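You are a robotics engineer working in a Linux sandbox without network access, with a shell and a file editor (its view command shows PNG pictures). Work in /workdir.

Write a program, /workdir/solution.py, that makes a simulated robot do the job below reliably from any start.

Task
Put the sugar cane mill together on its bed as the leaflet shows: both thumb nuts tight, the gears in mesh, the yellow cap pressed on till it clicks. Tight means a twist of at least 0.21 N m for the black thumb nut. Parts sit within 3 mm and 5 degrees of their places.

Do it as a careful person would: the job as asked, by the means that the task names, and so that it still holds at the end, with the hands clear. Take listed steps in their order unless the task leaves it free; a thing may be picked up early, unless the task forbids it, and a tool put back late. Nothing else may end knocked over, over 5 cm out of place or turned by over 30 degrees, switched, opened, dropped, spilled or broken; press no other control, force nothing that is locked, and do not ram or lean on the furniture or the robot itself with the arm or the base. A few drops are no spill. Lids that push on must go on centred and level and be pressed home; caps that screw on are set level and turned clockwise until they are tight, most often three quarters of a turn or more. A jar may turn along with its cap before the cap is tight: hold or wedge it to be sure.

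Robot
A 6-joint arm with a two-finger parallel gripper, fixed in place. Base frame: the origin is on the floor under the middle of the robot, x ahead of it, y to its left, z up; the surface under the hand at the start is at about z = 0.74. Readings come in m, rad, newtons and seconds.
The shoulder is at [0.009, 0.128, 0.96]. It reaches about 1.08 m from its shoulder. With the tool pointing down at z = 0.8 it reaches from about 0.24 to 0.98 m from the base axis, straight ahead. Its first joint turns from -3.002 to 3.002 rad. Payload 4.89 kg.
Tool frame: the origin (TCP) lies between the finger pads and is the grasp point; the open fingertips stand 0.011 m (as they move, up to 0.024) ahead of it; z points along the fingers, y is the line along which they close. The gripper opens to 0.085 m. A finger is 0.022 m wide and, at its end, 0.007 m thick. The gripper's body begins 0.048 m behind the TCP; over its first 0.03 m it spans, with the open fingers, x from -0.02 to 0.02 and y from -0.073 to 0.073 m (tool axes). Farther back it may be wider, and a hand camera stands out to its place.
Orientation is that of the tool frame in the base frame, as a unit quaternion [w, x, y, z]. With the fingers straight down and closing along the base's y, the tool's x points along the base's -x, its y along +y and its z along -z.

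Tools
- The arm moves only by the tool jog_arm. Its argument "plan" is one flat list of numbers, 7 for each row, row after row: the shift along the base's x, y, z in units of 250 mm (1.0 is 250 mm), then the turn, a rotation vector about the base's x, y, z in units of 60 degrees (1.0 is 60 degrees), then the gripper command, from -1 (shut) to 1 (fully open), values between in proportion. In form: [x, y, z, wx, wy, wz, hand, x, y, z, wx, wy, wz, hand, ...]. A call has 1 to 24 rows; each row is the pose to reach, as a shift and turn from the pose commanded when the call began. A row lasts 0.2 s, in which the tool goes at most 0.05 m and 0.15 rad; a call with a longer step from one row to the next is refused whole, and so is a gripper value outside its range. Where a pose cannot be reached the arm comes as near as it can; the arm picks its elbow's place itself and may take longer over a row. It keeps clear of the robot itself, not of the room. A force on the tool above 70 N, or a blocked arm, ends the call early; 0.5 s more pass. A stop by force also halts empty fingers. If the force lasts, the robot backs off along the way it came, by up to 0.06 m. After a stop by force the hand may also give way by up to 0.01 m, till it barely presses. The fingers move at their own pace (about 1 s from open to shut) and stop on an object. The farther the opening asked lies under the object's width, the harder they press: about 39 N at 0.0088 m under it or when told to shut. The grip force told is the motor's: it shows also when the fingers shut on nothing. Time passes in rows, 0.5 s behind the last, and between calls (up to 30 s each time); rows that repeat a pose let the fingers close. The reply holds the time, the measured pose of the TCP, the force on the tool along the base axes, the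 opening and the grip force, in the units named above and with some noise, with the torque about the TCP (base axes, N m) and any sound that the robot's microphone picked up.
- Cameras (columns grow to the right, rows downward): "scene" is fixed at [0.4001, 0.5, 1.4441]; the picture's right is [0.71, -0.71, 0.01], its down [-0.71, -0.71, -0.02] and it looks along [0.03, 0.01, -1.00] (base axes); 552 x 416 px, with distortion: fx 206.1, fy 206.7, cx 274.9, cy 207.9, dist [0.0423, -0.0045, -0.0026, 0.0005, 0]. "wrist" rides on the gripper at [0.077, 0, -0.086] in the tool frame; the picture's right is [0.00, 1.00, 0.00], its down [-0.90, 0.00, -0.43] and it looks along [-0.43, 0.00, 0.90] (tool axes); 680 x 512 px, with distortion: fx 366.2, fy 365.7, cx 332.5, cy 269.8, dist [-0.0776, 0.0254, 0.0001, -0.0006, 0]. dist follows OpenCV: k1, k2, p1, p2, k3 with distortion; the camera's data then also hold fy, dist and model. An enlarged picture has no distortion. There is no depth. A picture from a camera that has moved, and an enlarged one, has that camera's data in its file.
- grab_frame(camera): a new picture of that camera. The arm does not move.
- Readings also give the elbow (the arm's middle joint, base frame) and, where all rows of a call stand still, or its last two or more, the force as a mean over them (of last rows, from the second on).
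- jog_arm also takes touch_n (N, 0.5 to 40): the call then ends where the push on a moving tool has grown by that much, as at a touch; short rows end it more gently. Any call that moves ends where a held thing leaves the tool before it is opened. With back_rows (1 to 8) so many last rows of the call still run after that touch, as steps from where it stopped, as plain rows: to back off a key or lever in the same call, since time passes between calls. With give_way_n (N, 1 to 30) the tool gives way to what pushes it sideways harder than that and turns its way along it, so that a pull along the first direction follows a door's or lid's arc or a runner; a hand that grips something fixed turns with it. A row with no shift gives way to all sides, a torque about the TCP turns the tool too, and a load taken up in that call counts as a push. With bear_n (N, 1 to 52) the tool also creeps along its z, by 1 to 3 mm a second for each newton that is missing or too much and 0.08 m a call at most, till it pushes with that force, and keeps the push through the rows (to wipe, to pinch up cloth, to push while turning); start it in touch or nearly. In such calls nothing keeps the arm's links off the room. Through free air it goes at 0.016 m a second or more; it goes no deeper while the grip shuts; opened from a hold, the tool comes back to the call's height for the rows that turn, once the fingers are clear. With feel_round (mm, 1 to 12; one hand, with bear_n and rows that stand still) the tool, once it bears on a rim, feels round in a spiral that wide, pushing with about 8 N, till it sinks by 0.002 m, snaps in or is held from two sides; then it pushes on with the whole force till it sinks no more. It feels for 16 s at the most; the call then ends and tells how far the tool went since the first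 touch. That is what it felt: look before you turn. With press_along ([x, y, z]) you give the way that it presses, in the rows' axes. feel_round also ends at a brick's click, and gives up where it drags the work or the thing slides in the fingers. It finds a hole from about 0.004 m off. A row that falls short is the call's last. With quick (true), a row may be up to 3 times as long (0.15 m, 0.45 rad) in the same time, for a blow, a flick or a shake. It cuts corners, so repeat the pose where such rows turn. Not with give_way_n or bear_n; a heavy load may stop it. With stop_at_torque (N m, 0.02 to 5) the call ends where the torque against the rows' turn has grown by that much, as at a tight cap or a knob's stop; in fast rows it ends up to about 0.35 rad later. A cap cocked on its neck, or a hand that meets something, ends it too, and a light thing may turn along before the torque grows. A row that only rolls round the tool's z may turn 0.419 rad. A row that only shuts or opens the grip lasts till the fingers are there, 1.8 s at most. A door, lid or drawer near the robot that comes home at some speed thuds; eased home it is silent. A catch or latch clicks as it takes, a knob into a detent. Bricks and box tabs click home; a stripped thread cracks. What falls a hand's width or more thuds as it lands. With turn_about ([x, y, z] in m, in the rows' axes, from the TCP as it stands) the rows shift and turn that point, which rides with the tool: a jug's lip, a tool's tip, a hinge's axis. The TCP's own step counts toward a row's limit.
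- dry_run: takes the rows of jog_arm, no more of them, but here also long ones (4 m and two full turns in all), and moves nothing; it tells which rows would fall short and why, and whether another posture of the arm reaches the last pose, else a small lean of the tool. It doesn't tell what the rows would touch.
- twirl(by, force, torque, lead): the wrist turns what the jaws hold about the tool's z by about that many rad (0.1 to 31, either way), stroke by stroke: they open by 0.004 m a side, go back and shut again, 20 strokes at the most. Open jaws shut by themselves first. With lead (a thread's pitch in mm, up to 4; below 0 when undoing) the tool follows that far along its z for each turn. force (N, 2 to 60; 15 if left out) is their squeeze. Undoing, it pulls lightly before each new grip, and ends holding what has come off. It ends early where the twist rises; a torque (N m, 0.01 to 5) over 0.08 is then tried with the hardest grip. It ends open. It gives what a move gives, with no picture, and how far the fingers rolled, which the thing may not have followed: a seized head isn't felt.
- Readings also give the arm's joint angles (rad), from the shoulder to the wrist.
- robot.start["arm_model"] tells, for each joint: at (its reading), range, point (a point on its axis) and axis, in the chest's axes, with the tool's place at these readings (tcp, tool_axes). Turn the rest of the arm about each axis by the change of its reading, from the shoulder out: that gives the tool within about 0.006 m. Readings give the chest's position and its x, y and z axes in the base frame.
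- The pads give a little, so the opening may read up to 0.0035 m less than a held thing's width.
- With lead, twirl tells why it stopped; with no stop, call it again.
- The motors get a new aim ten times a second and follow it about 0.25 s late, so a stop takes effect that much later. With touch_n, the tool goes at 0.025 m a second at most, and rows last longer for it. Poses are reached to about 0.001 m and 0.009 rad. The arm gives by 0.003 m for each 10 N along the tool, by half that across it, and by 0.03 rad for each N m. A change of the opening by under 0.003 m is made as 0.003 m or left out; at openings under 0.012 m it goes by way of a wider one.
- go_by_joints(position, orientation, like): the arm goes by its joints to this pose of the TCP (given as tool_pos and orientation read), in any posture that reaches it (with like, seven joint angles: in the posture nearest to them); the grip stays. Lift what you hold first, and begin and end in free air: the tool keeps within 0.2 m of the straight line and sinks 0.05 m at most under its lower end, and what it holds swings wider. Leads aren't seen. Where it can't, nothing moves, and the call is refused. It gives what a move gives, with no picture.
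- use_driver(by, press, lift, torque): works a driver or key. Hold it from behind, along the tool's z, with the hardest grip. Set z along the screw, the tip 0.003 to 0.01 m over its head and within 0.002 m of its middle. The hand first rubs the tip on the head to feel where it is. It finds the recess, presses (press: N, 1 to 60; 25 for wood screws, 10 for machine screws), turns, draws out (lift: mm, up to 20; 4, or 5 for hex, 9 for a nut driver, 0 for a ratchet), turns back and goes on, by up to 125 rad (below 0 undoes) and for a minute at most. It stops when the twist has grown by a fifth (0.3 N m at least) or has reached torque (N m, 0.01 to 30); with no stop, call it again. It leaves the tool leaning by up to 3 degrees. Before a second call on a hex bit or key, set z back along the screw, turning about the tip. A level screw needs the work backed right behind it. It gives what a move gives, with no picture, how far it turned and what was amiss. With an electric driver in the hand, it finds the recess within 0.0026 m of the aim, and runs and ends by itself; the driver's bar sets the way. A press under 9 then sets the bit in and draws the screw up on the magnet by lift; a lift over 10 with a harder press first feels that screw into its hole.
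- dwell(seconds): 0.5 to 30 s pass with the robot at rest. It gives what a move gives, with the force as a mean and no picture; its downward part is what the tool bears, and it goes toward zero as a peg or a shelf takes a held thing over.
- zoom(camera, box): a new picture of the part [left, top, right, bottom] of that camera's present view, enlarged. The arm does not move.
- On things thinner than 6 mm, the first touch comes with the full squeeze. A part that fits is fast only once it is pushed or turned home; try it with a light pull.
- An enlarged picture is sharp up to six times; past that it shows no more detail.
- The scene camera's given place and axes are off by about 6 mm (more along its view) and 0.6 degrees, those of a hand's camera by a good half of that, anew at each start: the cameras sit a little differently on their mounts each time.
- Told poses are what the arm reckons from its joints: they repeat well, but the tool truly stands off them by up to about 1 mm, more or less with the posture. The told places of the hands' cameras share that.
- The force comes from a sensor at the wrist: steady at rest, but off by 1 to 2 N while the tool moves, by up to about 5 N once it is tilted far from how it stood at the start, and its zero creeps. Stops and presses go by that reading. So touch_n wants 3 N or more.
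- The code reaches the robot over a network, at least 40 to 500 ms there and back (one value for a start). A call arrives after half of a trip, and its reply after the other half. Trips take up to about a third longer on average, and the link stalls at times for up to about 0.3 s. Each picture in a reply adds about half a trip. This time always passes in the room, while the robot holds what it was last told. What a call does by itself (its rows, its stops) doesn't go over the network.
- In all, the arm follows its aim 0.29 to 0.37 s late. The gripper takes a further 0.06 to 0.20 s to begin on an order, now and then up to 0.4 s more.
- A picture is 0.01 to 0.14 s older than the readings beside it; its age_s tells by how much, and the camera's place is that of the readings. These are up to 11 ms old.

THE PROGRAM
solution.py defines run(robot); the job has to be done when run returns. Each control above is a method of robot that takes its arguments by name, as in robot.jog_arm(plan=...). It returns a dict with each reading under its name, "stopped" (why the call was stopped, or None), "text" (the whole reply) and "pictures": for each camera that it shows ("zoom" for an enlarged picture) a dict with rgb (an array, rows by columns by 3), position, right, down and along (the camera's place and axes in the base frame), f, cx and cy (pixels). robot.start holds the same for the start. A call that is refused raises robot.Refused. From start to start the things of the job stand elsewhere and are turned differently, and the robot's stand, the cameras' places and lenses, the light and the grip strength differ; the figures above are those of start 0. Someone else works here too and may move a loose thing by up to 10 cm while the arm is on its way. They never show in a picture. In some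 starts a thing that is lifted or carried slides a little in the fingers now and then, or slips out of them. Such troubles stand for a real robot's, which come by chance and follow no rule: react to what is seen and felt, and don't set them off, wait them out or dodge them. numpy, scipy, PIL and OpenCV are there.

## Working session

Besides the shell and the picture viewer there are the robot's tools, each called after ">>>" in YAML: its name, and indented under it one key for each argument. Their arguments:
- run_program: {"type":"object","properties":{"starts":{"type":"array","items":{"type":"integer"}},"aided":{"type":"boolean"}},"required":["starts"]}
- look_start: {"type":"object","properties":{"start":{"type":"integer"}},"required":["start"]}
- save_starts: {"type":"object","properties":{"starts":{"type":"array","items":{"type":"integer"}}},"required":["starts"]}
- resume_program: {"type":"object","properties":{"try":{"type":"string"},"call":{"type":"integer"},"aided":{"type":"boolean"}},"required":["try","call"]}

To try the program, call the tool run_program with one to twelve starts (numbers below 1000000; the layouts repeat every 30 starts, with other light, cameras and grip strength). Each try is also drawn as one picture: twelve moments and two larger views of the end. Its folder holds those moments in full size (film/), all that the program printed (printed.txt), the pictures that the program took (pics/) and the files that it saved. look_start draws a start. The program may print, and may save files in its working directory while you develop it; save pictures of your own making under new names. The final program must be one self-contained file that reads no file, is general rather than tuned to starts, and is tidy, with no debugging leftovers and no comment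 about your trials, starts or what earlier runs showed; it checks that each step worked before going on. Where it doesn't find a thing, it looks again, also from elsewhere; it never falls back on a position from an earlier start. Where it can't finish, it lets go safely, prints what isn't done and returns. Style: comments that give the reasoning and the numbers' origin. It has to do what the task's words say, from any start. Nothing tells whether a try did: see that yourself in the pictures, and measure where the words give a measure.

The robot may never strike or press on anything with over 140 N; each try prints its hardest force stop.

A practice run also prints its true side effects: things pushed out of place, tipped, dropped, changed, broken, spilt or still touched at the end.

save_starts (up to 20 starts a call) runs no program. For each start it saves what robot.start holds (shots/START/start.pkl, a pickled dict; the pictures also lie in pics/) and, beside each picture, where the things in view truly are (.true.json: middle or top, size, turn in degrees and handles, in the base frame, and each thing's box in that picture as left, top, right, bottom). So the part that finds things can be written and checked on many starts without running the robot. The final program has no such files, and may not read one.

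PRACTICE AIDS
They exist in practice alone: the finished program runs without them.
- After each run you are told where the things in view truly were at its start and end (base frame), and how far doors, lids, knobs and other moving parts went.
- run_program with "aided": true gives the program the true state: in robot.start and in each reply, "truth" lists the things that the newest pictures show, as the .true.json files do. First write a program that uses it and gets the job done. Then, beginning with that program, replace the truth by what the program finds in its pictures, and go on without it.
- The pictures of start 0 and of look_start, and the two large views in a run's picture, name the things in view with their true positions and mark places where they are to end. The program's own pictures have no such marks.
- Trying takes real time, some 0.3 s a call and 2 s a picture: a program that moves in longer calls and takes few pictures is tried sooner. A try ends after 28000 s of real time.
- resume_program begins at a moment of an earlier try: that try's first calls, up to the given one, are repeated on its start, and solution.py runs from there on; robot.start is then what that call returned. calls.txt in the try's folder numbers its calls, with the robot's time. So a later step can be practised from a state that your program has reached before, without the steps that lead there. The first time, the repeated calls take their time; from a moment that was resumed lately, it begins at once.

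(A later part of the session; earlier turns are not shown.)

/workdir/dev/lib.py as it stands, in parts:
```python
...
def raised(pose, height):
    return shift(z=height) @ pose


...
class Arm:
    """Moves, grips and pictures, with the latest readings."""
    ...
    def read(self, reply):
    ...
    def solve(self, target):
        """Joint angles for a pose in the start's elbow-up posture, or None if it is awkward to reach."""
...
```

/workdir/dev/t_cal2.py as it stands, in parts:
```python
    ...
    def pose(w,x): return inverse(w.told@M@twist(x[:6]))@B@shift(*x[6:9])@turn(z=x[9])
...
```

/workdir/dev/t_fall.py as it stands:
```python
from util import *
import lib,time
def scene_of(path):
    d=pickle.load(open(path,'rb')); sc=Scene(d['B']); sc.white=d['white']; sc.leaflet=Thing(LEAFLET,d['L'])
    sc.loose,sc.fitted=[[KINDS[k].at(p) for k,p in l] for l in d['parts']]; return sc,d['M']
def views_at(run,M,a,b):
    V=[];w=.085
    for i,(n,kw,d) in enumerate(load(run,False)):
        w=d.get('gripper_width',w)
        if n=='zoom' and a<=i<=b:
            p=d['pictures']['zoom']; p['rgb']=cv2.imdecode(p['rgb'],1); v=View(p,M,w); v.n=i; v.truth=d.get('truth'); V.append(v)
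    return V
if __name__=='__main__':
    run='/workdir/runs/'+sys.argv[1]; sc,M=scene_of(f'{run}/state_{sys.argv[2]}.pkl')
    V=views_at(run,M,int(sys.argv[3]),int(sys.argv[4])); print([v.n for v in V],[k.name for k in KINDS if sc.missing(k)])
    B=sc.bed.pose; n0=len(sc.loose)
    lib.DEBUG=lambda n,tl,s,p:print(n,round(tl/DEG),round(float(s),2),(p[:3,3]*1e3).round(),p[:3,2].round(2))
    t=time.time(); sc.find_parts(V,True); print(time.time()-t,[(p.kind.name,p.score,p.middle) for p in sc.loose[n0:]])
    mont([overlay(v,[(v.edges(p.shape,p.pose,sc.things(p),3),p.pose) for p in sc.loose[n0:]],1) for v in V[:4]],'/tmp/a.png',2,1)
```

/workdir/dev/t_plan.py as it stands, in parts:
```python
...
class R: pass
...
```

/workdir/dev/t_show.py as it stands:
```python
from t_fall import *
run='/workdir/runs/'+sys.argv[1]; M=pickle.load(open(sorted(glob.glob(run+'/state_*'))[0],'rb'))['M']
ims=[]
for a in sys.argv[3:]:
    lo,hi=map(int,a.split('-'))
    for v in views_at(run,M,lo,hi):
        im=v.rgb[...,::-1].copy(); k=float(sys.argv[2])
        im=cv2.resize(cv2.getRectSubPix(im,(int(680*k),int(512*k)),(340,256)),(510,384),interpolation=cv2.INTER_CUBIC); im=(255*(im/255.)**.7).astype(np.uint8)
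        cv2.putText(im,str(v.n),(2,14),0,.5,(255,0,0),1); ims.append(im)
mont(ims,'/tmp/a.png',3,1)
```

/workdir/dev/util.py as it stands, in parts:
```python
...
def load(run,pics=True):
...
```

```bash
cd /workdir/dev && export OMP_NUM_THREADS=1; (python3 -u t_fall3.py nv 016_start2:142 > /tmp/f1.txt 2>&1 & python3 -u t_fall3.py nv 016_start3:54 > /tmp/f2.txt 2>&1; wait); awk '$3>0.25 || NR==1' /tmp/f1.txt; cat /tmp/f2.txt | head -30; python3 t_show.py 016_start3 1 55-62; cp /tmp/a.png /tmp/b.png;  python3 t_show.py 016_start2 1 143-150; python3 -c "
import cv2,numpy as np; cv2.imwrite('/tmp/a.png',np.vstack([cv2.imread('/tmp/b.png'),cv2.imread('/tmp/a.png')]))"
```

```text
016_start2 142 near 13 [('pillar tilt 60/90 off [  78.2 -126.8   36. ] <<<<', 0.44)] missing []
      pillar 90 0.4 [744. -49. 752.] 90
      pillar 90 0.38 [ 723. -116.  751.] 90
      pillar 75 0.33 [678. -33. 751.] 75
      pillar 60 0.48 [ 818. -158.  769.] 60
      pillar 45 0.27 [ 552. -207.  748.] 45
      pillar 30 0.27 [ 704. -152.  754.] 30
016_start3 54 near 16 [] missing ['bush']
      bush 0 0.07 [333. 640. 760.] 0
      bush 0 0.07 [333. 640. 760.] 0
      bush 0 0.05 [323. 654. 760.] 0
      bush 20 0.1 [329. 648. 763.] 20
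      bush 20 0.08 [330. 636. 763.] 20
      bush 20 0.09 [316. 658. 763.] 20
      bush 40 0.09 [319. 646. 765.] 40
      bush 40 0.23 [338. 636. 762.] 64
      bush 40 0.21 [318. 656. 767.] 57
      bush 60 0.19 [329. 643. 767.] 60
      bush 60 0.19 [335. 638. 761.] 66
      bush 60 0.36 [315. 660. 764.] 65
      bush 80 0.18 [323. 644. 771.] 80
      bush 80 0.27 [337. 632. 771.] 80
      bush 80 0.18 [313. 657. 771.] 80
      bush 100 0.2 [331. 644. 777.] 100
      bush 100 0.22 [342. 635. 770.] 91
      bush 100 0.19 [318. 657. 777.] 100
      bush 120 0.13 [319. 637. 781.] 120
      bush 120 0.12 [338. 620. 786.] 117
      bush 120 0.14 [322. 652. 781.] 120
      bush 140 0.09 [333. 648. 784.] 140
      bush 140 0.08 [345. 626. 784.] 140
      bush 140 0.09 [324. 660. 784.] 140
      bush 160 0.09 [333. 648. 783.] 160
      bush 160 0.06 [337. 634. 783.] 160
      bush 160 0.11 [324. 660. 783.] 160
      bush 180 0.09 [327. 651. 780.] 180
      bush 180 0.07 [341. 640. 780.] 180
```

View /tmp/a.png

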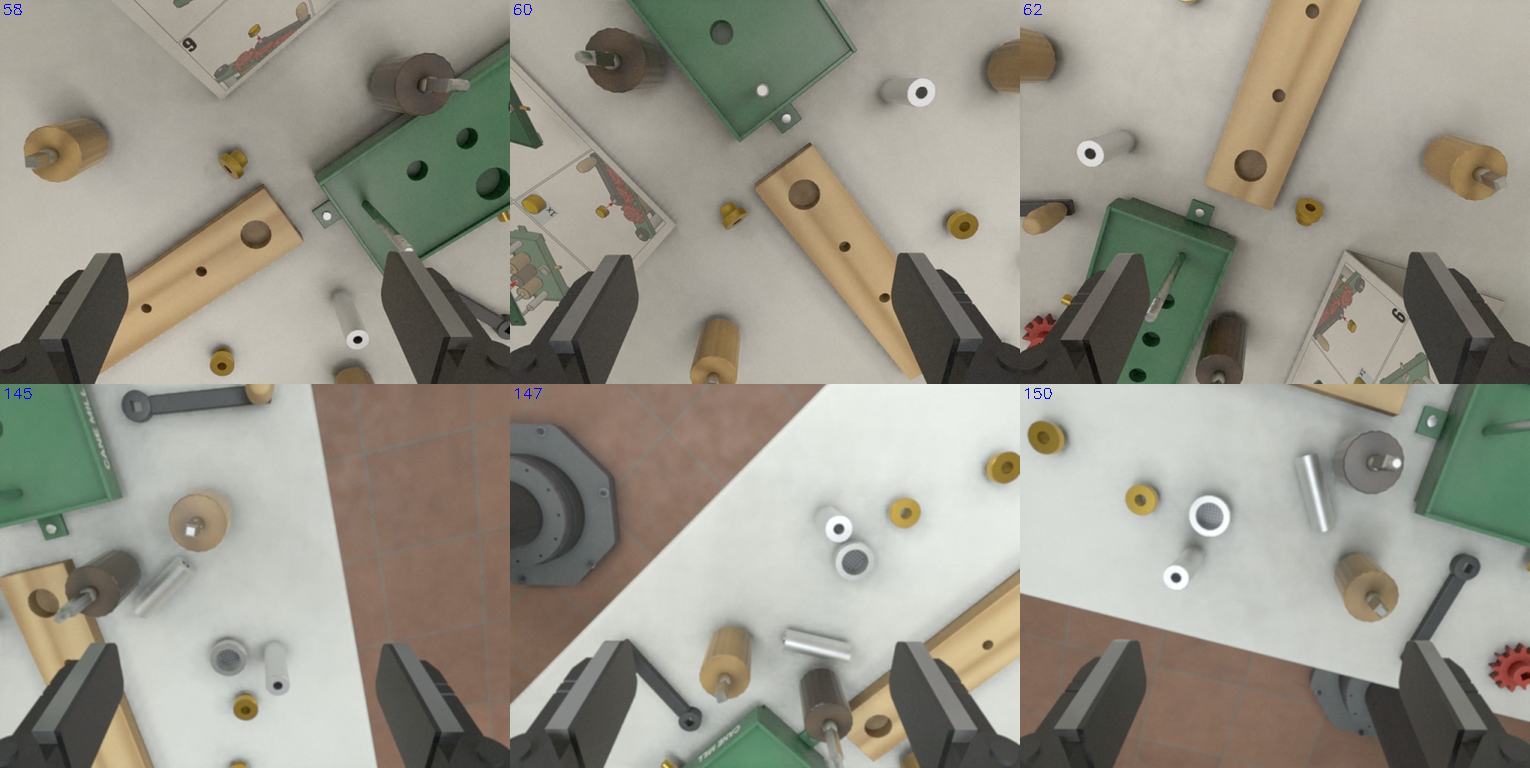

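```bash
cd /workdir && grep -h -B2 "check -> .*roller.* tilt [1-9][0-9]" runs/015_start*/trace.txt | grep confirm | cut -c15-80; cd dev; python3 - <<'EOF'
from t_fall import *
import t_plan
run='/workdir/runs/016_start3'; L=load(run,False)
r=t_plan.R(); r.start=L[0][2]; r.start['pictures']['wrist']['rgb']=cv2.imdecode(r.start['pictures']['wrist']['rgb'],1)
arm=Arm(r)
for n in (124,127,128):
    arm.read(L[n][2]); print(n,arm.pose[:3,3],arm.pose[:3,2],arm.joints,arm.solve(arm.pose))
for z in range(5): print(arm.solve(raised(arm.pose,z*.012)))
L=load('/workdir/runs/016_start2',False)
for n in (48,49): print(L[n][2]['text'][:400], L[n][2]['joint angles'])
EOF
```

```text
      confirm side roller 0.72 [ 0.1  1.1 -0.1  0.7 -0.1  0. ]
      confirm bush 0.86 [-0.   0.1 -0.   0.   0.   0. ]
      confirm side roller 0.72 [-0.1  0.1 -0.2 -0.   0.   0. ]
      confirm side roller 0.67 [-0.7 -0.4  0.4  0.1  0.3  0. ]
      confirm rack 0.92 [ 0.2 -0.3  0.2  0.1  0.1  0. ]
      confirm side roller 0.68 [-0.8 -0.7  0.1 -0.2 -0.8  0. ]
      confirm king roller 0.61 [-0.5 -0.1  0.5 -0.3  0.  -0. ]
      confirm side roller 0.76 [-0.5  0.4 -0.1  0.   0.1  4.9]
      confirm king roller 0.62 [-3.2  2.3  2.4  0.3  0.3 -0. ]
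124 [0.54 0.17 0.85] [ 0.51  0.61 -0.6 ] [-0.33  0.47  2.55  3.45  0.73 -1.01] [-0.33  0.46  2.55  3.45  0.73 -1.01]
127 [0.54 0.17 0.85] [ 0.51  0.61 -0.6 ] [-0.33  0.47  2.55  3.45  0.73 -1.01] [-0.33  0.46  2.55  3.45  0.73 -1.01]
128 [0.52 0.14 0.88] [ 0.51  0.61 -0.6 ] [-0.45  0.27  2.62  3.21  0.69 -1.17] None
None
None
None
None
[-0.45  0.05  2.59  2.96  0.69 -1.17]
time: 136.1
tool_pos: [0.2302, -0.3457, 0.7666]
orientation: [0.0, 0.501, 0.865, 0.001]
force: [0.1, 0.3, 0.4]
mean force: [-0.38, 0.52, 0.2]
moment: [-0.05, 0.01, 0.0]
gripper_width: 0.022
gripper_force: 23.7
joint angles: [-1.47, 0.262, 0.0, 2.484, 2.745, 1.569, -0.419]
elbow: [0.078, -0.109, 1.3711]
joints allow a turn about the tool's z of: [3.491, -2.618]
chest position: [-0.0, -0.0001, 0.96] [-1.47, 0.262, 0.0, 2.484, 2.745, 1.569, -0.419]
time: 139.0
tool_pos: [0.1928, -0.4101, 0.8126]
orientation: [0.235, 0.406, 0.882, -0.055]
force: [-0.6, -1.2, 0.6]
moment: [0.19, -0.05, 0.06]
gripper_width: 0.022
gripper_force: 23.5
joint angles: [-1.845, 0.204, 0.0, 2.594, 2.997, 1.122, -0.937]
elbow: [0.043, -0.085, 1.3761]
out of reach, approached as far as the arm can: row 8 (row 8: the arm would meet the robot's body; short by 0.016 m and  [-1.845, 0.204, 0.0, 2.594, 2.997, 1.122, -0.937]
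```

```bash
cd /workdir; ls; wc -l src/*; cat dev/build.sh; cat src/10_geometry.py src/20_models.py
```

```text
__pycache__
dev
pics
runs
shots
solution.py
src
start0
   283 src/10_geometry.py
   204 src/20_models.py
   190 src/30_vision.py
   148 src/40_arm.py
   173 src/50_find.py
   159 src/60_scene.py
   351 src/70_plan.py
   201 src/80_look.py
   364 src/90_job.py
  2073 total
#!/bin/bash
# build.sh TAIL : dev build; build.sh final : the real program
cd /workdir
cat src/*.py > dev/lib.py
if [ "$1" = final ]; then cp dev/lib.py solution.py; else cat dev/lib.py dev/head.py "$@" > solution.py; fi
python3 -m py_compile solution.py
"""Put the sugar cane mill together as its leaflet shows.

The hand camera is calibrated on the bed and the fingers, and the table is surveyed. Then
each part in turn is looked at, taken with a grasp that clears its neighbours, measured in
the fingers, lowered onto its place by feel, let go and looked at again.

Lengths are in metres and angles in radians, except in the tables of shapes (millimetres).
A pose is a 4 x 4 matrix. The parts' sizes were measured in close-up pictures.
"""
import itertools
from functools import cached_property, lru_cache
from operator import itemgetter

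import cv2
import numpy as np
from scipy.optimize import least_squares
from scipy.spatial import cKDTree
from scipy.spatial.transform import Rotation

MM = 0.001
DEG = np.pi / 180
UP = np.array([0.0, 0.0, 1.0])
first = itemgetter(0)


class Setback(Exception):
    """A step did not work; looking again and repeating it may."""


class GiveUp(Exception):
    """The job cannot be finished."""


# ---------------------------------------------------------------------------- poses

def frame(axes=np.eye(3), origin=(0, 0, 0)):
    pose = np.eye(4)
    pose[:3, :3], pose[:3, 3] = axes, origin
    return pose


def shift(x=0.0, y=0.0, z=0.0):
    return frame(origin=(x, y, z))


def turn(x=0.0, y=0.0, z=0.0):
    """The pose that is turned by this rotation vector."""
    return frame(Rotation.from_rotvec([x, y, z]).as_matrix())


def twist(six):
    return shift(*six[:3]) @ turn(*six[3:6])


def inverse(pose):
    return frame(pose[:3, :3].T, -pose[:3, :3].T @ pose[:3, 3])


def carry(pose, points):
    """Points given in a pose's own axes, in the axes that the pose is given in."""
    return np.asarray(points, float) @ pose[:3, :3].T + pose[:3, 3]


def turn_between(start, end):
    return Rotation.from_matrix(end[:3, :3] @ start[:3, :3].T).as_rotvec()


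def swing(source, target):
    """The shortest rotation vector that turns one unit vector into another."""
    axis = np.cross(source, target)
    size = np.linalg.norm(axis)
    return axis / max(size, 1e-12) * np.arctan2(size, np.dot(source, target))


def turned(pose, rotation):
    """A pose turned about its own origin by a rotation vector in the outer axes."""
    return frame(turn(*rotation)[:3, :3] @ pose[:3, :3], pose[:3, 3])


def raised(pose, height):
    return shift(z=height) @ pose


def heading(vector):
    return np.arctan2(vector[1], vector[0])


def wrap(angle, period=2 * np.pi):
    return (angle + period / 2) % period - period / 2


def lean(axis):
    """The angle between an axis and the vertical, up or down."""
    return np.arccos(min(1.0, abs(axis[2])))


def upright(pose):
    return pose[2, 2] > np.cos(8 * DEG)


def about(point, rotation):
    return shift(*point) @ turn(*rotation) @ shift(*-point)


def six_of(pose):
    """The shift and the rotation vector that `twist` makes into this pose."""
    return np.r_[pose[:3, 3], Rotation.from_matrix(pose[:3, :3]).as_rotvec()]


def apart(one, other):
    return np.linalg.norm(one[:3, 3] - other[:3, 3])


def between(start, end, share, roll=None):
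    """A pose on the straight way between two: it tips the shortest way and rolls about its z."""
    tip = swing(start[:3, 2], end[:3, 2])
    shortest = turn_between(turned(start, tip), end) @ end[:3, 2]
    roll = shortest if roll is None else roll + wrap(shortest - roll)
    return shift(*(end[:3, 3] - start[:3, 3]) * share) @ turned(start, tip * share) @ turn(z=roll * share)


def hand_down(yaw, pitch=0.0):
    """Fingers down, the camera looking towards `yaw`; a positive pitch makes it look steeper."""
    return turn(z=yaw) @ turn(y=np.pi + pitch)


# ---------------------------------------------------------------------------- shapes

def spaced(low, high, step):
    return np.linspace(low, high, int(np.ceil(abs(high - low) / step)) + 1)


def ring_edge(radius, z, x, y, step):
    """Edge samples, each a point and the edge's direction there."""
    count = int(np.clip(2 * np.pi * radius / step, 12, 72))
    angle = (np.arange(count) + 0.5) * 2 * np.pi / count
    cos, sin = np.cos(angle), np.sin(angle)
    return np.c_[x + radius * cos, y + radius * sin, z + 0 * cos, -sin, cos, 0 * cos]


def line_edge(start, end, step):
    along = np.subtract(end, start)
    length = np.linalg.norm(along)
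    count = int(np.clip(length / step, 1, 30))
    share = (np.arange(count)[:, None] + 0.5) / count
    return np.c_[start + share * along, np.tile(along / length, (count, 1))]


def outline(corners):
    return list(zip(corners, corners[1:] + corners[:1]))


def box_lines(x0, x1, y0, y1, z0, z1):
    low, high = ([(x0, y0, z), (x1, y0, z), (x1, y1, z), (x0, y1, z)] for z in (z0, z1))
    return outline(low) + outline(high) + list(zip(low, high))


def drum_table(drums):
    return np.array([(*drum, 0, 0)[:5] for drum in drums], float).reshape(-1, 5) * MM


class Shape:
    """A rigid thing made of upright drums and boxes, with the edges that a camera sees of it.

    drums: (radius, low, high, x, y); boxes: (x0, x1, y0, y1, z0, z1); rims: (radius, z, x, y)
    of holes; lines: pairs of points. Plain drums and boxes hide things but show no edges; tapers
    (lower radius, upper radius, low, high, x, y) show only their outline. `hull` stands in for the
    shape where room is reckoned.
    """

    def __init__(self, drums=(), boxes=(), rims=(), lines=(), plain_drums=(), plain_boxes=(), tapers=(), hull=None):
        self.walls = [(drum[0], *drum) for drum in drum_table(drums)] + [np.multiply(row, MM) for row in tapers]
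        self.drums = drum_table([*drums, *plain_drums])
        self.boxes = np.array([*boxes, *plain_boxes], float).reshape(-1, 6) * MM
        self.rings = [np.array((*rim, 0, 0)[:4]) * MM for rim in rims]
        self.rings += [(r, z, x, y) for r, low, high, x, y in drum_table(drums) for z in (low, high)]
        self.lines = np.array([*lines, *(line for box in boxes for line in box_lines(*box))], float) * MM
        self.hull = hull or self
        self._fixed_edges = {}

    def edges(self, eye, step):
        """Samples of the edges and drum outlines that can be seen from `eye`."""
        grade = round(np.log(step) * 3)
        if grade not in self._fixed_edges:
            self._fixed_edges[grade] = np.vstack([ring_edge(*ring, step) for ring in self.rings]
                                                 + [line_edge(*line, step) for line in self.lines])
        found = [self._fixed_edges[grade]]
        for lower, upper, low, high, x, y in self.walls:
            # The outline runs along the tangents from the eye to the wall, drawn out to the eye's height.
            away, radius = eye[:2] - (x, y), lower + (upper - lower) * (eye[2] - low) / (high - low)
            if np.linalg.norm(away) > abs(radius):
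                half = np.arccos(radius / np.linalg.norm(away))
                for angle in (heading(away) - half, heading(away) + half):
                    out = np.array([np.cos(angle), np.sin(angle), 0])
                    found.append(line_edge(lower * out + (x, y, low), upper * out + (x, y, high), step))
        found = np.vstack(found)
        return found[~self.hides(found[:, :3], eye)]

    def hides(self, points, eye, grown=-0.15 * MM):
        """Which points lie behind the thing; it is shrunk a little so as not to hide its own skin."""
        ray = eye - points
        ray = np.where(np.abs(ray) < 1e-9, 1e-9, ray)
        cuts = [(self.boxes[:, None, k::2] + side * grown - points) / ray for k, side in ((0, -1), (1, 1))]
        enter, leave = np.minimum(*cuts).max(2), np.maximum(*cuts).min(2)
        hidden = (np.maximum(enter, 0) < np.minimum(leave, 1)).any(0)
        flat = (ray[:, :2] ** 2).sum(1)
        for radius, low, high, x, y in self.drums:
            off = points[:, :2] - (x, y)
            middle = -(off * ray[:, :2]).sum(1) / flat
            half = middle ** 2 - ((off ** 2).sum(1) - (radius + grown) ** 2) / flat
            half = np.sqrt(np.maximum(half, 0))
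            cuts = (low - grown - points[:, 2]) / ray[:, 2], (high + grown - points[:, 2]) / ray[:, 2]
            enter = np.maximum(middle - half, np.minimum(*cuts))
            leave = np.minimum(middle + half, np.maximum(*cuts))
            hidden |= np.maximum(enter, 0) < np.minimum(leave, 1)
        return hidden

    def distance(self, points):
        """Signed distances from points to the hull."""
        outs = [np.maximum(box[0::2] - points, points - box[1::2]).T for box in self.hull.boxes]
        outs += [(np.hypot(points[:, 0] - x, points[:, 1] - y) - radius,
                  np.maximum(low - points[:, 2], points[:, 2] - high), np.full(len(points), -1.0))
                 for radius, low, high, x, y in self.hull.drums]
        outs = np.array(outs)
        return (np.sqrt((np.maximum(outs, 0) ** 2).sum(1)) + np.minimum(outs.max(1), 0)).min(0)

    @cached_property
    def corners(self):
        """The extreme points of the hull's solids."""
        boxes = [list(itertools.product(*box.reshape(3, 2))) for box in self.hull.boxes]
        drums = [ring_edge(r, z, x, y, r / 4)[:, :3] for r, *ends, x, y in self.hull.drums for z in ends]
        return np.vstack(boxes + drums)

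    @cached_property
    def clouds(self):
        """Points on each solid of the hull, closer together than a finger is thick unless it is large."""
        clouds = []
        for box in self.hull.boxes:
            sides = [spaced(a, b, max(3.5 * MM, (b - a) / 50)) for a, b in box.reshape(3, 2)]
            grid = np.stack(np.meshgrid(*sides), -1).reshape(-1, 3)
            clouds.append(grid[(np.isclose(grid, box[0::2]) | np.isclose(grid, box[1::2])).any(1)])
        for radius, low, high, x, y in self.hull.drums:
            rings = [(radius, z) for z in spaced(low, high, 3.5 * MM)]
            rings += [(r, z) for r in spaced(0, radius, 5 * MM)[:-1] for z in (low, high)]
            clouds.append(np.vstack([ring_edge(r, z, x, y, 3.5 * MM)[:, :3] for r, z in rings]))
        return clouds

    @cached_property
    def skin(self):
        return np.vstack(self.clouds)

    @cached_property
    def middle(self):
        return (self.corners.min(0) + self.corners.max(0)) / 2

    @cached_property
    def size(self):
        """The radius of a ball round the middle that holds it."""
        return np.linalg.norm(self.corners - self.middle, axis=1).max()


class Thing:
    """A shape at a pose; `kind` is set for the loose things that are found by their colour."""

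    def __init__(self, shape, pose, kind=None):
        self.shape, self.pose, self.kind = shape, pose, kind

    @property
    def skin(self):
        return carry(self.pose, self.shape.skin)

    @property
    def middle(self):
        return carry(self.pose, self.shape.middle)

    def distance(self, points):
        return self.shape.distance(carry(inverse(self.pose), points))

    def hides(self, points, eye, grown):
        back = inverse(self.pose)
        return self.shape.hides(carry(back, points), carry(back, eye), grown)


# ---------------------------------------------------------------------------- the mill

# The bed's axes: the origin is the middle bush hole in the bed's floor, x runs along the row
# of holes (to the right as the leaflet draws it) and y points away from the spout.
TABLE_NOMINAL = 0.74
FLOOR_HEIGHT = 34 * MM
TABLE_XS, TABLE_YS = (-0.65, 0.65), (-0.27, 0.43)      # the table that the bed is bolted to
ROLLER_XS = (0, -50, 50)
STUD_XS = (-105, 105)
DRAIN_Y = -52
BED_RIMS = [(9.55, 0, x, 0) for x in ROLLER_XS] + [(15.6, 0, 0, DRAIN_Y)]
BED_WALLS = [(-130, 130, -80, -76, 0, 5), (-130, 130, 41, 45, 0, 5),
             (-130, -126, -80, 45, 0, 5), (126, 130, -80, 45, 0, 5)]
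BED_SOLIDS = BED_WALLS + [
    (-130, 130, -80, 45, -20, 0),
    (-128, -98, -70, 37, -34, -20), (98, 128, -70, 37, -34, -20),       # feet
    (-154, -128, -13, 13, -34, -26), (128, 154, -13, 13, -34, -26),     # bolted tabs
    (-5, 5, -101, -80, -20, -7)]                                        # spout
STUDS = [(3.9, 0, 100, x, 0) for x in STUD_XS]
BED_HOLES = Shape(rims=BED_RIMS, plain_drums=STUDS, plain_boxes=BED_WALLS)
BED = Shape(rims=BED_RIMS, plain_drums=STUDS, plain_boxes=BED_SOLIDS,
            lines=outline([(-130, -80, 5), (130, -80, 5), (130, 45, 5), (-130, 45, 5)]))

# The leaflet's board: y runs up its face, which leans back from its foot on the table.
LEAFLET_SLOPE = 62 * DEG
LEAFLET = Shape(plain_boxes=[(-210, 210, 0, 330, -4, 0)],
                lines=outline([(-210, 0, 0), (210, 0, 0), (210, 330, 0), (-210, 330, 0)]))


def square(side, z):
    half = side / 2
    return outline([(half, half, z), (-half, half, z), (-half, -half, z), (half, -half, z)])


def teeth(z):
    """The flanks and tips of a gear's twelve teeth, four of which face the flats of its bore."""
    tooth = [(20, -2.7, z), (24.5, -2.5, z), (28, -1.1, z), (28, 1.1, z), (24.5, 2.5, z), (20, 2.7, z)]
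    rows = [carry(turn(z=k * 30 * DEG), tooth) for k in range(12)]
    return [pair for row in rows for pair in zip(row, row[1:])]


def bevelled(radius, low, high, bevel=0.5):
    """A drum with both rims broken, as two drums."""
    return [(radius, low + bevel, high - bevel), (radius - bevel, low, high)]


def roller(square_top, pin=(), lines=()):
    """A roller from the tip of its journal: body, round neck, square shaft and the king's pin."""
    return Shape(drums=[(5, 2, 16), *bevelled(22.7, 16, 76, 0.8), (6, 76, 87), *pin], plain_drums=[(3.5, 0, 2)],
                 boxes=[(-4.2, 4.2, -4.2, 4.2, 87, square_top)], lines=lines)


def ring_marks(radius, *heights):
    return [(radius * np.cos(a), radius * np.sin(a), z) for z in heights for a in np.arange(8) * np.pi / 4]


class Cue:
    """How to spot a part: `marks` are points within it that show the colour from any side, `bare` are
    points that do not, which tell it from a shadow, and `tilts` (degrees) are how it may rest."""

    def __init__(self, colour, marks, tilts=(0,), bare=()):
        self.colour, self.marks, self.bare = colour, np.multiply(marks, MM), np.reshape(bare, (-1, 3)) * MM
        self.tilts = [np.multiply(tilt if np.ndim(tilt) else (0, tilt, 0), DEG) for tilt in tilts]


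class Kind:
    """A sort of loose thing. Its own z is its axis as it is fitted, measured from its underside.

    cues: one for the part as it is laid out, and one for how else it may lie after a fall.
    colours: all that it may pass for. period: the turn about z that leaves it looking the same (0 if it
    is round). holds: (x, low, high, width) of upright stretches that the fingers can pinch.
    """

    def __init__(self, name, count, shape, colours, cues, holds=(), period=0):
        self.name, self.count, self.shape, self.colours = name, count, shape, colours.split()
        self.cues, self.holds, self.period = cues, holds, period * DEG
        self.core = cues[0].marks.mean(0)

    def resting(self, tilt, level=0.0):
        """Its pose on a level surface, turned by the rotation vector `tilt`, with its core above the origin."""
        pose = turn(*tilt) @ shift(*-self.core)
        return raised(pose, level - carry(pose, self.shape.skin)[:, 2].min())

    def at(self, pose):
        return Thing(self.shape, pose, self)


# A fit mends some 10 degrees, so after a fall the tilts are tried twice that far apart.
TUMBLED = np.arange(1, 10) * 20


def roller_cues(colour):
    """A roller stands on a narrow tip, so even as laid out it may have toppled, or lean on something."""
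    marks = ring_marks(17, 20, 45, 70)
    return Cue(colour, marks, (0, 90, 75, 60, 45, 30)), Cue(colour, marks, (15, 105, 120, 135, 150))


SIDE = Kind("side roller", 2, roller(104, lines=square(5.4, 108)), "wood", roller_cues("wood"), [(0, 16, 76, 46)], 90)
KING = Kind("king roller", 1, roller(121, [(3.7, 121, 132)]), "dark shade metal", roller_cues("dark"),
            [(0, 16, 76, 46)], 90)
RACK = Kind("rack", 1,
            Shape(boxes=[(-144, 144, -34, 34, 0, 20)],
                  rims=[(15.6, 20, 109, 0)] + [(5.6, 20, x, 0) for x in (39, -35, -109)]),
            "wood", [Cue("wood", [(x, y, 18) for x in (-138, -70, 0, 70, 138) for y in (-28, 28)])], period=360)
PLATE_MARKS = [(x, y, 8) for x in (-118, -75, -25, 25, 75, 118) for y in (-17, 17)]
PLATE = Kind("top plate", 1,
             Shape(boxes=[(-122, 122, -22, 22, 0, 10)],
                   rims=[(6.5, 10, x, 0) for x in ROLLER_XS] + [(4.7, 10, x, 0) for x in STUD_XS]),
             "green", [Cue("green", PLATE_MARKS), Cue("green", PLATE_MARKS, (9, 18, 27, (25, 0, 0), (50, 0, 0)))],
             [(x, 0, 10, 44) for x in (0, -15, 15, -45, 45, -75, 75, -110, 110)], 180)
# The thin disc halfway up a gear's teeth hides their far face.
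GEAR = Kind("gear", 3,
            Shape(drums=[(12, 10, 22)], plain_drums=[(20, 0, 10), (28, 4, 6)],
                  lines=teeth(0) + teeth(10) + square(9.2, 0) + square(9.2, 22),
                  hull=Shape(drums=[(28, 0, 10), (12, 10, 22)])),
            "red", [Cue("red", ring_marks(18, 8)), Cue("red", ring_marks(19, 2, 8) + ring_marks(10, 20), TUMBLED)],
            [(0, 10, 22, 24), (0, 0, 10, 55.5)], 90)
ARM = dict(drums=[(12.5, 0, 12)], boxes=[(10, 117, -8, 8, 3, 11)])
HANDLE = dict(tapers=[(7.2, 10.4, 11, 21.5, 108, 0), (10.4, 11.3, 21.5, 46, 108, 0), (11.3, 8.8, 46, 56, 108, 0)],
              plain_drums=[(7.2, 11, 22, 108, 0), (10.4, 21.5, 47, 108, 0), (8.8, 46, 56, 108, 0)],
              rims=[(7.2, 11.2, 108, 0), (8.8, 56, 108, 0)])
HANDLE_MARKS = np.add(ring_marks(6, 25, 45), (108, 0, 0))
CRANK = Kind("crank", 1,
             Shape(**ARM, **HANDLE, lines=square(9.2, 12),
                   hull=Shape(**ARM, plain_drums=[(11, 11, 53, 108, 0), (7.5, 53, 58, 108, 0)])),
             "wood dark shade metal",
             [Cue("wood", HANDLE_MARKS),
              Cue("wood", HANDLE_MARKS, [12, -12, 25, -25] + [(roll, 0, 0) for roll in (25, -25, 60, -60, 90, -90)])],
             [(x, 3, 11, 16) for x in (50, 35, 65, 76)] + [(108, 30, 52, 22)], 360)
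BUSH = Kind("bush", 3, Shape(drums=[(9, 0, 12), *bevelled(14, 12, 20)], rims=[(5.4, 20), (5.4, 0)]),
            "yellow", [Cue("yellow", ring_marks(11, 17)), Cue("yellow", ring_marks(12, 17) + ring_marks(7, 2), TUMBLED)],
            [(0, 12, 20, 28)])
CAP = Kind("cap", 1,
           Shape(drums=[(11, 0, 11)], rims=[(10.7, 13), (4, 0)],
                 plain_drums=[(10.7, 11, 13), (9.5, 13, 14.3), (6, 14.3, 15.7)]),
           "yellow", [Cue("yellow", ring_marks(7, 9) + [(0, 0, 9)]), Cue("yellow", ring_marks(9, 2, 12), TUMBLED)],
           [(0, 0, 13, 22)])
# Standing, the grey parts show by their dark hollows. Upset, they show only by their many edges.
NUT = Kind("thumb nut", 2, Shape(drums=[(9, 0, 3), *bevelled(14.8, 3, 15)], rims=[(4.2, 15), (4.2, 0)]),
           "dark shade metal",
           [Cue("dark", ring_marks(11, 11), bare=ring_marks(26, 8)), Cue("metal", ring_marks(13, 5, 13), TUMBLED)],
           [(0, 3, 15, 30)])
STRAINER = Kind("strainer", 1, Shape(drums=[(15, 0, 12), *bevelled(19, 12, 21)], rims=[(13, 21)]), "shade metal",
                [Cue("shade", ring_marks(8, 18), bare=ring_marks(16, 21)),
                 Cue("metal", ring_marks(13, 2) + ring_marks(17, 19), (0, *TUMBLED))], [(0, 12, 21, 38)])
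PILLAR = Kind("pillar", 2, Shape(drums=bevelled(11, 0, 70), rims=[(4.4, 70), (4.4, 0)]), "shade metal",
              [Cue("shade", ring_marks(2, 70), bare=ring_marks(8, 70)),
               Cue("metal", ring_marks(9, 3, 35, 67), (90, 75, 60, 45, 30))], [(0, 0, 70, 22)])
# Large and plainly coloured things first, so that their holes and shadows are accounted for.
KINDS = [RACK, PLATE, GEAR, SIDE, KING, CRANK, BUSH, CAP, NUT, STRAINER, PILLAR]
# Squares, whose turn shows only in a close-up, and the steps in which it is open to doubt.
SQUARES = {SIDE: (Shape(boxes=[(-4.2, 4.2, -4.2, 4.2, 87, 104)]), 2 * DEG),
           KING: (Shape(boxes=[(-4.2, 4.2, -4.2, 4.2, 87, 121)]), 2 * DEG),
           GEAR: (Shape(lines=square(9.2, 22), hull=Shape(drums=[(12, 21, 22)])), 30 * DEG)}

# The leaflet's steps in their order: the part, its seat in the bed's axes, its turn there, and the
# height above the seat at which it first meets a hole or a shaft. With a tooth of the king's gear
# pointing along the row, the side gears mesh when they stand half a tooth (15 degrees) round.
STEPS = ([(STRAINER, (0, DRAIN_Y, -12), 0, 12)]
         + [(BUSH, (x, 0, -12), 0, 12) for x in ROLLER_XS]
         + [(KING, (0, 0, -8), 0, 16)] + [(SIDE, (x, 0, -8), 15, 16) for x in ROLLER_XS[1:]]
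         + [(PILLAR, (x, 0, 0), 0, 100) for x in STUD_XS]
         + [(PLATE, (0, 0, 70), 0, 55)]
         + [(NUT, (x, 0, 80), 0, 20) for x in STUD_XS]
         + [(GEAR, (0, 0, 80), 0, 45)] + [(GEAR, (x, 0, 80), 15, 21) for x in ROLLER_XS[1:]]
         + [(CRANK, (0, 0, 102), 0, 23), (CAP, (0, 0, 115), 0, 10)])


# ---------------------------------------------------------------------------- the hand

# Where the hand camera is meant to sit in the tool's axes: right, down, along and place.
CAMERA_TILT = 25.5 * DEG
MOUNT = shift(0.077, 0, -0.086) @ turn(y=-CAMERA_TILT) @ turn(z=np.pi / 2)
FULL_OPENING = 0.085
# Crisp edges of the wide open fingers: their bevels, their pads and their ends.
FINGER_EDGES = np.vstack([line_edge(np.multiply(a, (1, side, 1)) * MM, np.multiply(b, (1, side, 1)) * MM, 0.7 * MM)
                          for side in (1, -1) for a, b in [
                              ((11, 44.37, 4), (11, 44.37, -21)), ((11, 49.54, 4), (11, 49.54, -21)),
                              ((11, 44.6, 7.45), (11, 48.6, 7.45)), ((-11, 42.93, 3), (-11, 42.93, -19)),
                              ((-5, 42.6, 10.15), (5, 42.6, 10.15))]])


def fingertip(opening):
    """How far the tips stand ahead of the TCP: 10.3 mm when open, then on the arc of a 57 mm link."""
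    return (np.sqrt(57.2 ** 2 - (opening / MM / 2 - 5.3) ** 2) - 33.0) * MM


@lru_cache(64)
def hand_shape(opening, whole=True):
    """The gripper in the tool's axes; if `whole`, with its camera and the wrist."""
    pad, tip = opening / MM / 2, fingertip(opening) / MM
    finger = [(-11, 11, pad, pad + 7, tip - 38, tip),
              (-8, 8, pad + 7, pad + 13, tip - 38, tip - 6),
              (-19.5, 19.5, pad + 1, pad + 16, tip - 52, tip - 37),
              (-14, 14, pad + 16, pad + 34, tip - 60, tip - 42),
              (-14, 14, pad + 20, max(50, pad + 34), tip - 72, tip - 55),
              (-19.5, 19.5, max(pad - 12, 3), pad + 12, tip - 68, tip - 50)]
    other = [(x0, x1, -y1, -y0, z0, z1) for x0, x1, y0, y1, z0, z1 in finger]
    body = [(-19.5, 19.5, -30, 30, -100, -48), (-19.5, 19.5, -72, 72, -98, tip - 68)]
    fittings = [(-56, -30, -14, 14, -123, -83), (30, 70, -8, 8, -128, -102), (62, 99, -15, 15, -117, -81)]
    wrist = [(39, -190, -99), (60, -300, -190)]
    return Shape(plain_boxes=finger + other + body + fittings * whole, plain_drums=wrist * whole)
```

```bash
cd /workdir; cat src/30_vision.py
```

```text
# ---------------------------------------------------------------------------- pictures

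class View:
    """One undistorted picture and the pose of the camera that took it."""

    def __init__(self, picture, mount_error=np.eye(4), opening=None):
        axes = np.array([picture["right"], picture["down"], picture["along"]]).T
        self.told = frame(Rotation.from_matrix(axes).as_matrix(), picture["position"])
        self.pose = self.told @ mount_error
        self.tool = self.told @ inverse(MOUNT)
        self.focal = picture["f"]
        self.centre = np.array([picture["cx"], picture["cy"]])
        self.rgb = np.asarray(picture["rgb"])
        self.size = np.array(self.rgb.shape[1::-1])
        self.hand = [] if opening is None else [Thing(hand_shape(round(opening, 4), False), self.tool)]
        self._cache = {}

    def cached(self, key, make):
        if key not in self._cache:
            self._cache[key] = make()
        return self._cache[key]

    def project(self, seen):
        """Pixels of points given in the camera's axes."""
        return seen[..., :2] / np.maximum(seen[..., 2:], 1e-3) * self.focal + self.centre

    def pixels(self, points):
        return self.project(carry(inverse(self.pose), points))

    def inside(self, pixels):
        return ((pixels > 2) & (pixels < self.size - 3)).all(-1)

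    def on_plane(self, pixels, height):
        """Where the rays through these pixels meet the level plane at this height."""
        flat = (np.asarray(pixels, float) - self.centre) / self.focal
        rays = np.concatenate([flat, np.ones_like(flat[..., :1])], -1) @ self.pose[:3, :3].T
        return self.pose[:3, 3] + rays * (height - self.pose[2, 3]) / np.minimum(rays[..., 2:], -1e-3)

    def pixel_size(self, point):
        return np.linalg.norm(point - self.pose[:3, 3]) / self.focal

    def shows(self, point):
        """Whether a point is in the picture and not behind the fingers."""
        return bool(self.inside(self.pixels(point))) and not any(
            hand.hides(point[None], self.pose[:3, 3], 0)[0] for hand in self.hand)

    def outlines(self, thing):
        """The top height and the outline in pixels of each of a thing's solids."""
        def make():
            found = []
            for cloud in thing.shape.clouds:
                points = carry(thing.pose, cloud)
                seen = carry(inverse(self.pose), points)
                pixels = self.project(seen[seen[:, 2] > 0.02])
                if len(pixels) > 2:
                    found.append((points[:, 2].max(), cv2.convexHull(np.round(pixels).astype(np.int32))))
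            return found
        return self.cached((thing.shape, thing.pose.tobytes()), make)

    def heights(self, things, colour, within):
        """For each pixel, how high the tallest known solid in it stands: what is lower may be hidden.

        Things of this colour count as 2 m high, and so does all beyond the thing `within`, if one is given.
        """
        heights = np.full(self.rgb.shape[:2], 0 if within is None else 2, np.float32)
        solids = [(2.0 if thing.kind and colour in thing.kind.colours else top, corners)
                  for thing in [*self.hand, *things, within] if thing for top, corners in self.outlines(thing)]
        for top, corners in sorted(solids, key=first):
            cv2.fillConvexPoly(heights, corners, float(top))
        return cv2.dilate(heights, np.ones((5, 5)))

    def paint(self, colour, white):
        """Where the picture shows one of the parts' colours; `white` is the table's colour.

        The limits lie between the parts' measured spreads of log colour ratio and of lightness.
        """
        def make():
            rgb = cv2.blur(self.rgb.astype(np.float32), (3, 3)) / white + 0.02
            red, blue = np.log(rgb[..., 0] / rgb[..., 1]), np.log(rgb[..., 2] / rgb[..., 1])
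            light = rgb.mean(2)
            plain = light[(np.abs(red) < 0.06) & (np.abs(blue) < 0.1) & (light > 0.6)]
            light = light / (np.median(plain) if plain.size > 0.1 * light.size else 1.0)
            grey = (np.abs(red) < 0.22) & (blue > -0.3)
            # Shadows are soft, so it is sharp edges, and the gaps between them, that show bare metal.
            sharp = np.linalg.norm(self.slopes, axis=(0, 3)) > 0.06
            gap = int(0.012 / self.pixel_size(self.on_plane(self.size / 2, TABLE_NOMINAL))) | 1
            sharp = cv2.morphologyEx(np.uint8(sharp & grey), cv2.MORPH_CLOSE, np.ones((gap, gap))) > 0
            return {"green": red < -0.25, "red": red > 0.42, "metal": sharp | grey & (light < 0.4),
                    "wood": (red > 0.08) & (red < 0.35) & (blue > -0.65) & (blue < -0.16) & (light > 0.38),
                    "yellow": (red > -0.15) & (red < 0.4) & (blue < np.where(light > 0.9, -0.22, -0.55)),
                    "dark": grey & (light < 0.56), "shade": grey & (light < 0.68)}
        return self.cached("paint", make)[colour]

    @cached_property
    def tones(self):
        """Logarithmic colour, so that an edge counts the same in shade as in light."""
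        return cv2.GaussianBlur(np.log(self.rgb + np.float32(25)), (0, 0), 0.8)

    @cached_property
    def slopes(self):
        return np.array([cv2.Sobel(self.tones, -1, *order) / 8 for order in ((1, 0), (0, 1))])

    def edge_field(self, blur):
        """Twice the edge normal's angle as (cos, sin), shrunk where the edge is no more than grain."""
        def make():
            gx, gy = self.slopes
            xx, yy, xy = (cv2.GaussianBlur(p.sum(2), (0, 0), blur) for p in (gx * gx, gy * gy, gx * gy))
            return np.dstack([xx - yy, 2 * xy]) / (xx + yy + 3 * np.median(xx + yy))[..., None]
        return self.cached(blur, make)

    def edges(self, shape, pose, blockers=(), spacing=5):
        """A shape's edge samples that this picture can show, about `spacing` pixels apart."""
        eye = self.pose[:3, 3]
        edges = shape.edges(carry(inverse(pose), eye), spacing * self.pixel_size(carry(pose, shape.middle)))
        points = carry(pose, edges[:, :3])
        free = self.inside(self.pixels(points))
        for other in [*self.hand, *blockers]:
            free &= ~other.hides(points, eye, 0.3 * MM)
        return edges[free]

    def trace(self, edges, pose, offsets=np.zeros(3)):
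        """Pixels and picture normals of edge samples at a pose in the camera's axes."""
        points = carry(pose, edges[:, :3]) + offsets
        pixels = self.project(points)
        along = self.project(points + 1e-5 * edges[:, 3:] @ pose[:3, :3].T) - pixels
        return pixels, along[..., ::-1] * (1, -1) / (np.linalg.norm(along, axis=-1, keepdims=True) + 1e-12)

    def agreement(self, edges, pose, offsets=np.zeros((1, 3)), blur=1.0):
        """For each offset of a pose, how well the picture's edges follow a shape's: 0 is chance, 1 is all."""
        if len(edges) == 0:
            return np.zeros(len(offsets))
        pixels, normals = self.trace(edges, inverse(self.pose) @ pose, (offsets @ self.pose[:3, :3])[:, None])
        field = sample(self.edge_field(blur), pixels)
        nx, ny = normals[..., 0], normals[..., 1]
        return (field[..., 0] * (nx * nx - ny * ny) + field[..., 1] * 2 * nx * ny).mean(1)

    def crossings(self, pixels, normals, reach):
        """Places (pixels along each normal) and strengths of the edges that the normals cross."""
        steps = np.arange(-reach - 1, reach + 1.1, 0.5)
        line = pixels[:, None] + steps[:, None] * normals[:, None]
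        beside = (normals[:, ::-1] * (1, -1))[:, None]
        profile = sum(sample(self.tones, line + k * beside, cv2.BORDER_REPLICATE) for k in (-1.5, 0, 1.5)) / 3
        slope = np.linalg.norm(profile[:, 2:] - profile[:, :-2], axis=2)
        before, here, after = slope[:, :-2], slope[:, 1:-1], slope[:, 2:]
        peak = (here > before) & (here >= after)
        fine = 0.25 * (before - after) / np.where(peak, before - 2 * here + after, -1)
        return steps[2:-2] + fine * peak, here * peak


def sample(image, pixels, border=cv2.BORDER_CONSTANT):
    """An image's values at rows of pixels, in batches that OpenCV can take."""
    return np.concatenate([cv2.remap(image, pixels[k:k + 30000].astype(np.float32), None, cv2.INTER_LINEAR,
                                     borderMode=border) for k in range(0, len(pixels), 30000)])


def fit_edges(sightings, spread, widths):
    """Fit unknowns, all zero at first, so that model edges fall on picture edges.

    sightings: (view, edge samples, function from the unknowns to the pose in the camera's axes).
    spread: how far each unknown is likely to be from zero. widths: how far, in pixels, an edge
    is looked for in each round. Every nearby picture edge pulls by its strength and nearness,
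    so that a wrong neighbour loses out as the width shrinks.
    """
    sightings = [s for s in sightings if len(s[1])]
    unknowns, prior = np.zeros(len(spread)), np.diag(np.asarray(spread, float) ** -2)
    for width in widths if sightings else ():
        slopes, places, strengths = [], [], []
        for view, edges, pose_of in sightings:
            pixels, normals = view.trace(edges, pose_of(unknowns))
            moved = [view.project(carry(pose_of(unknowns + nudge), edges[:, :3]))
                     for nudge in 1e-5 * np.eye(len(spread))]
            slopes.append(((np.array(moved) - pixels) * normals).sum(2).T / 1e-5)
            place, strength = view.crossings(pixels, normals, int(2.5 * width) + 2)
            places.append(place)
            strengths.append(strength * view.inside(pixels)[:, None])
        slopes, places, strengths = np.vstack(slopes), np.vstack(places), np.vstack(strengths)
        step = np.zeros(len(spread))
        for _ in range(8):
            miss = (places - (slopes @ step)[:, None]) / width
            pull = np.minimum(strengths, 0.3) ** 2 * np.exp(-0.5 * miss ** 2)
            # Steps in tone under 3 % a pixel are mostly grain or shading.
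            pull /= pull.sum(1, keepdims=True) + 0.03 ** 2
            # Neighbouring samples err alike, so only about one in four is worth counting.
            scale = 0.25 / width ** 2
            step = np.linalg.solve(scale * (slopes.T * pull.sum(1)) @ slopes + prior,
                                   scale * slopes.T @ (pull * places).sum(1) - prior @ unknowns)
        unknowns = unknowns + step
    return unknowns
```

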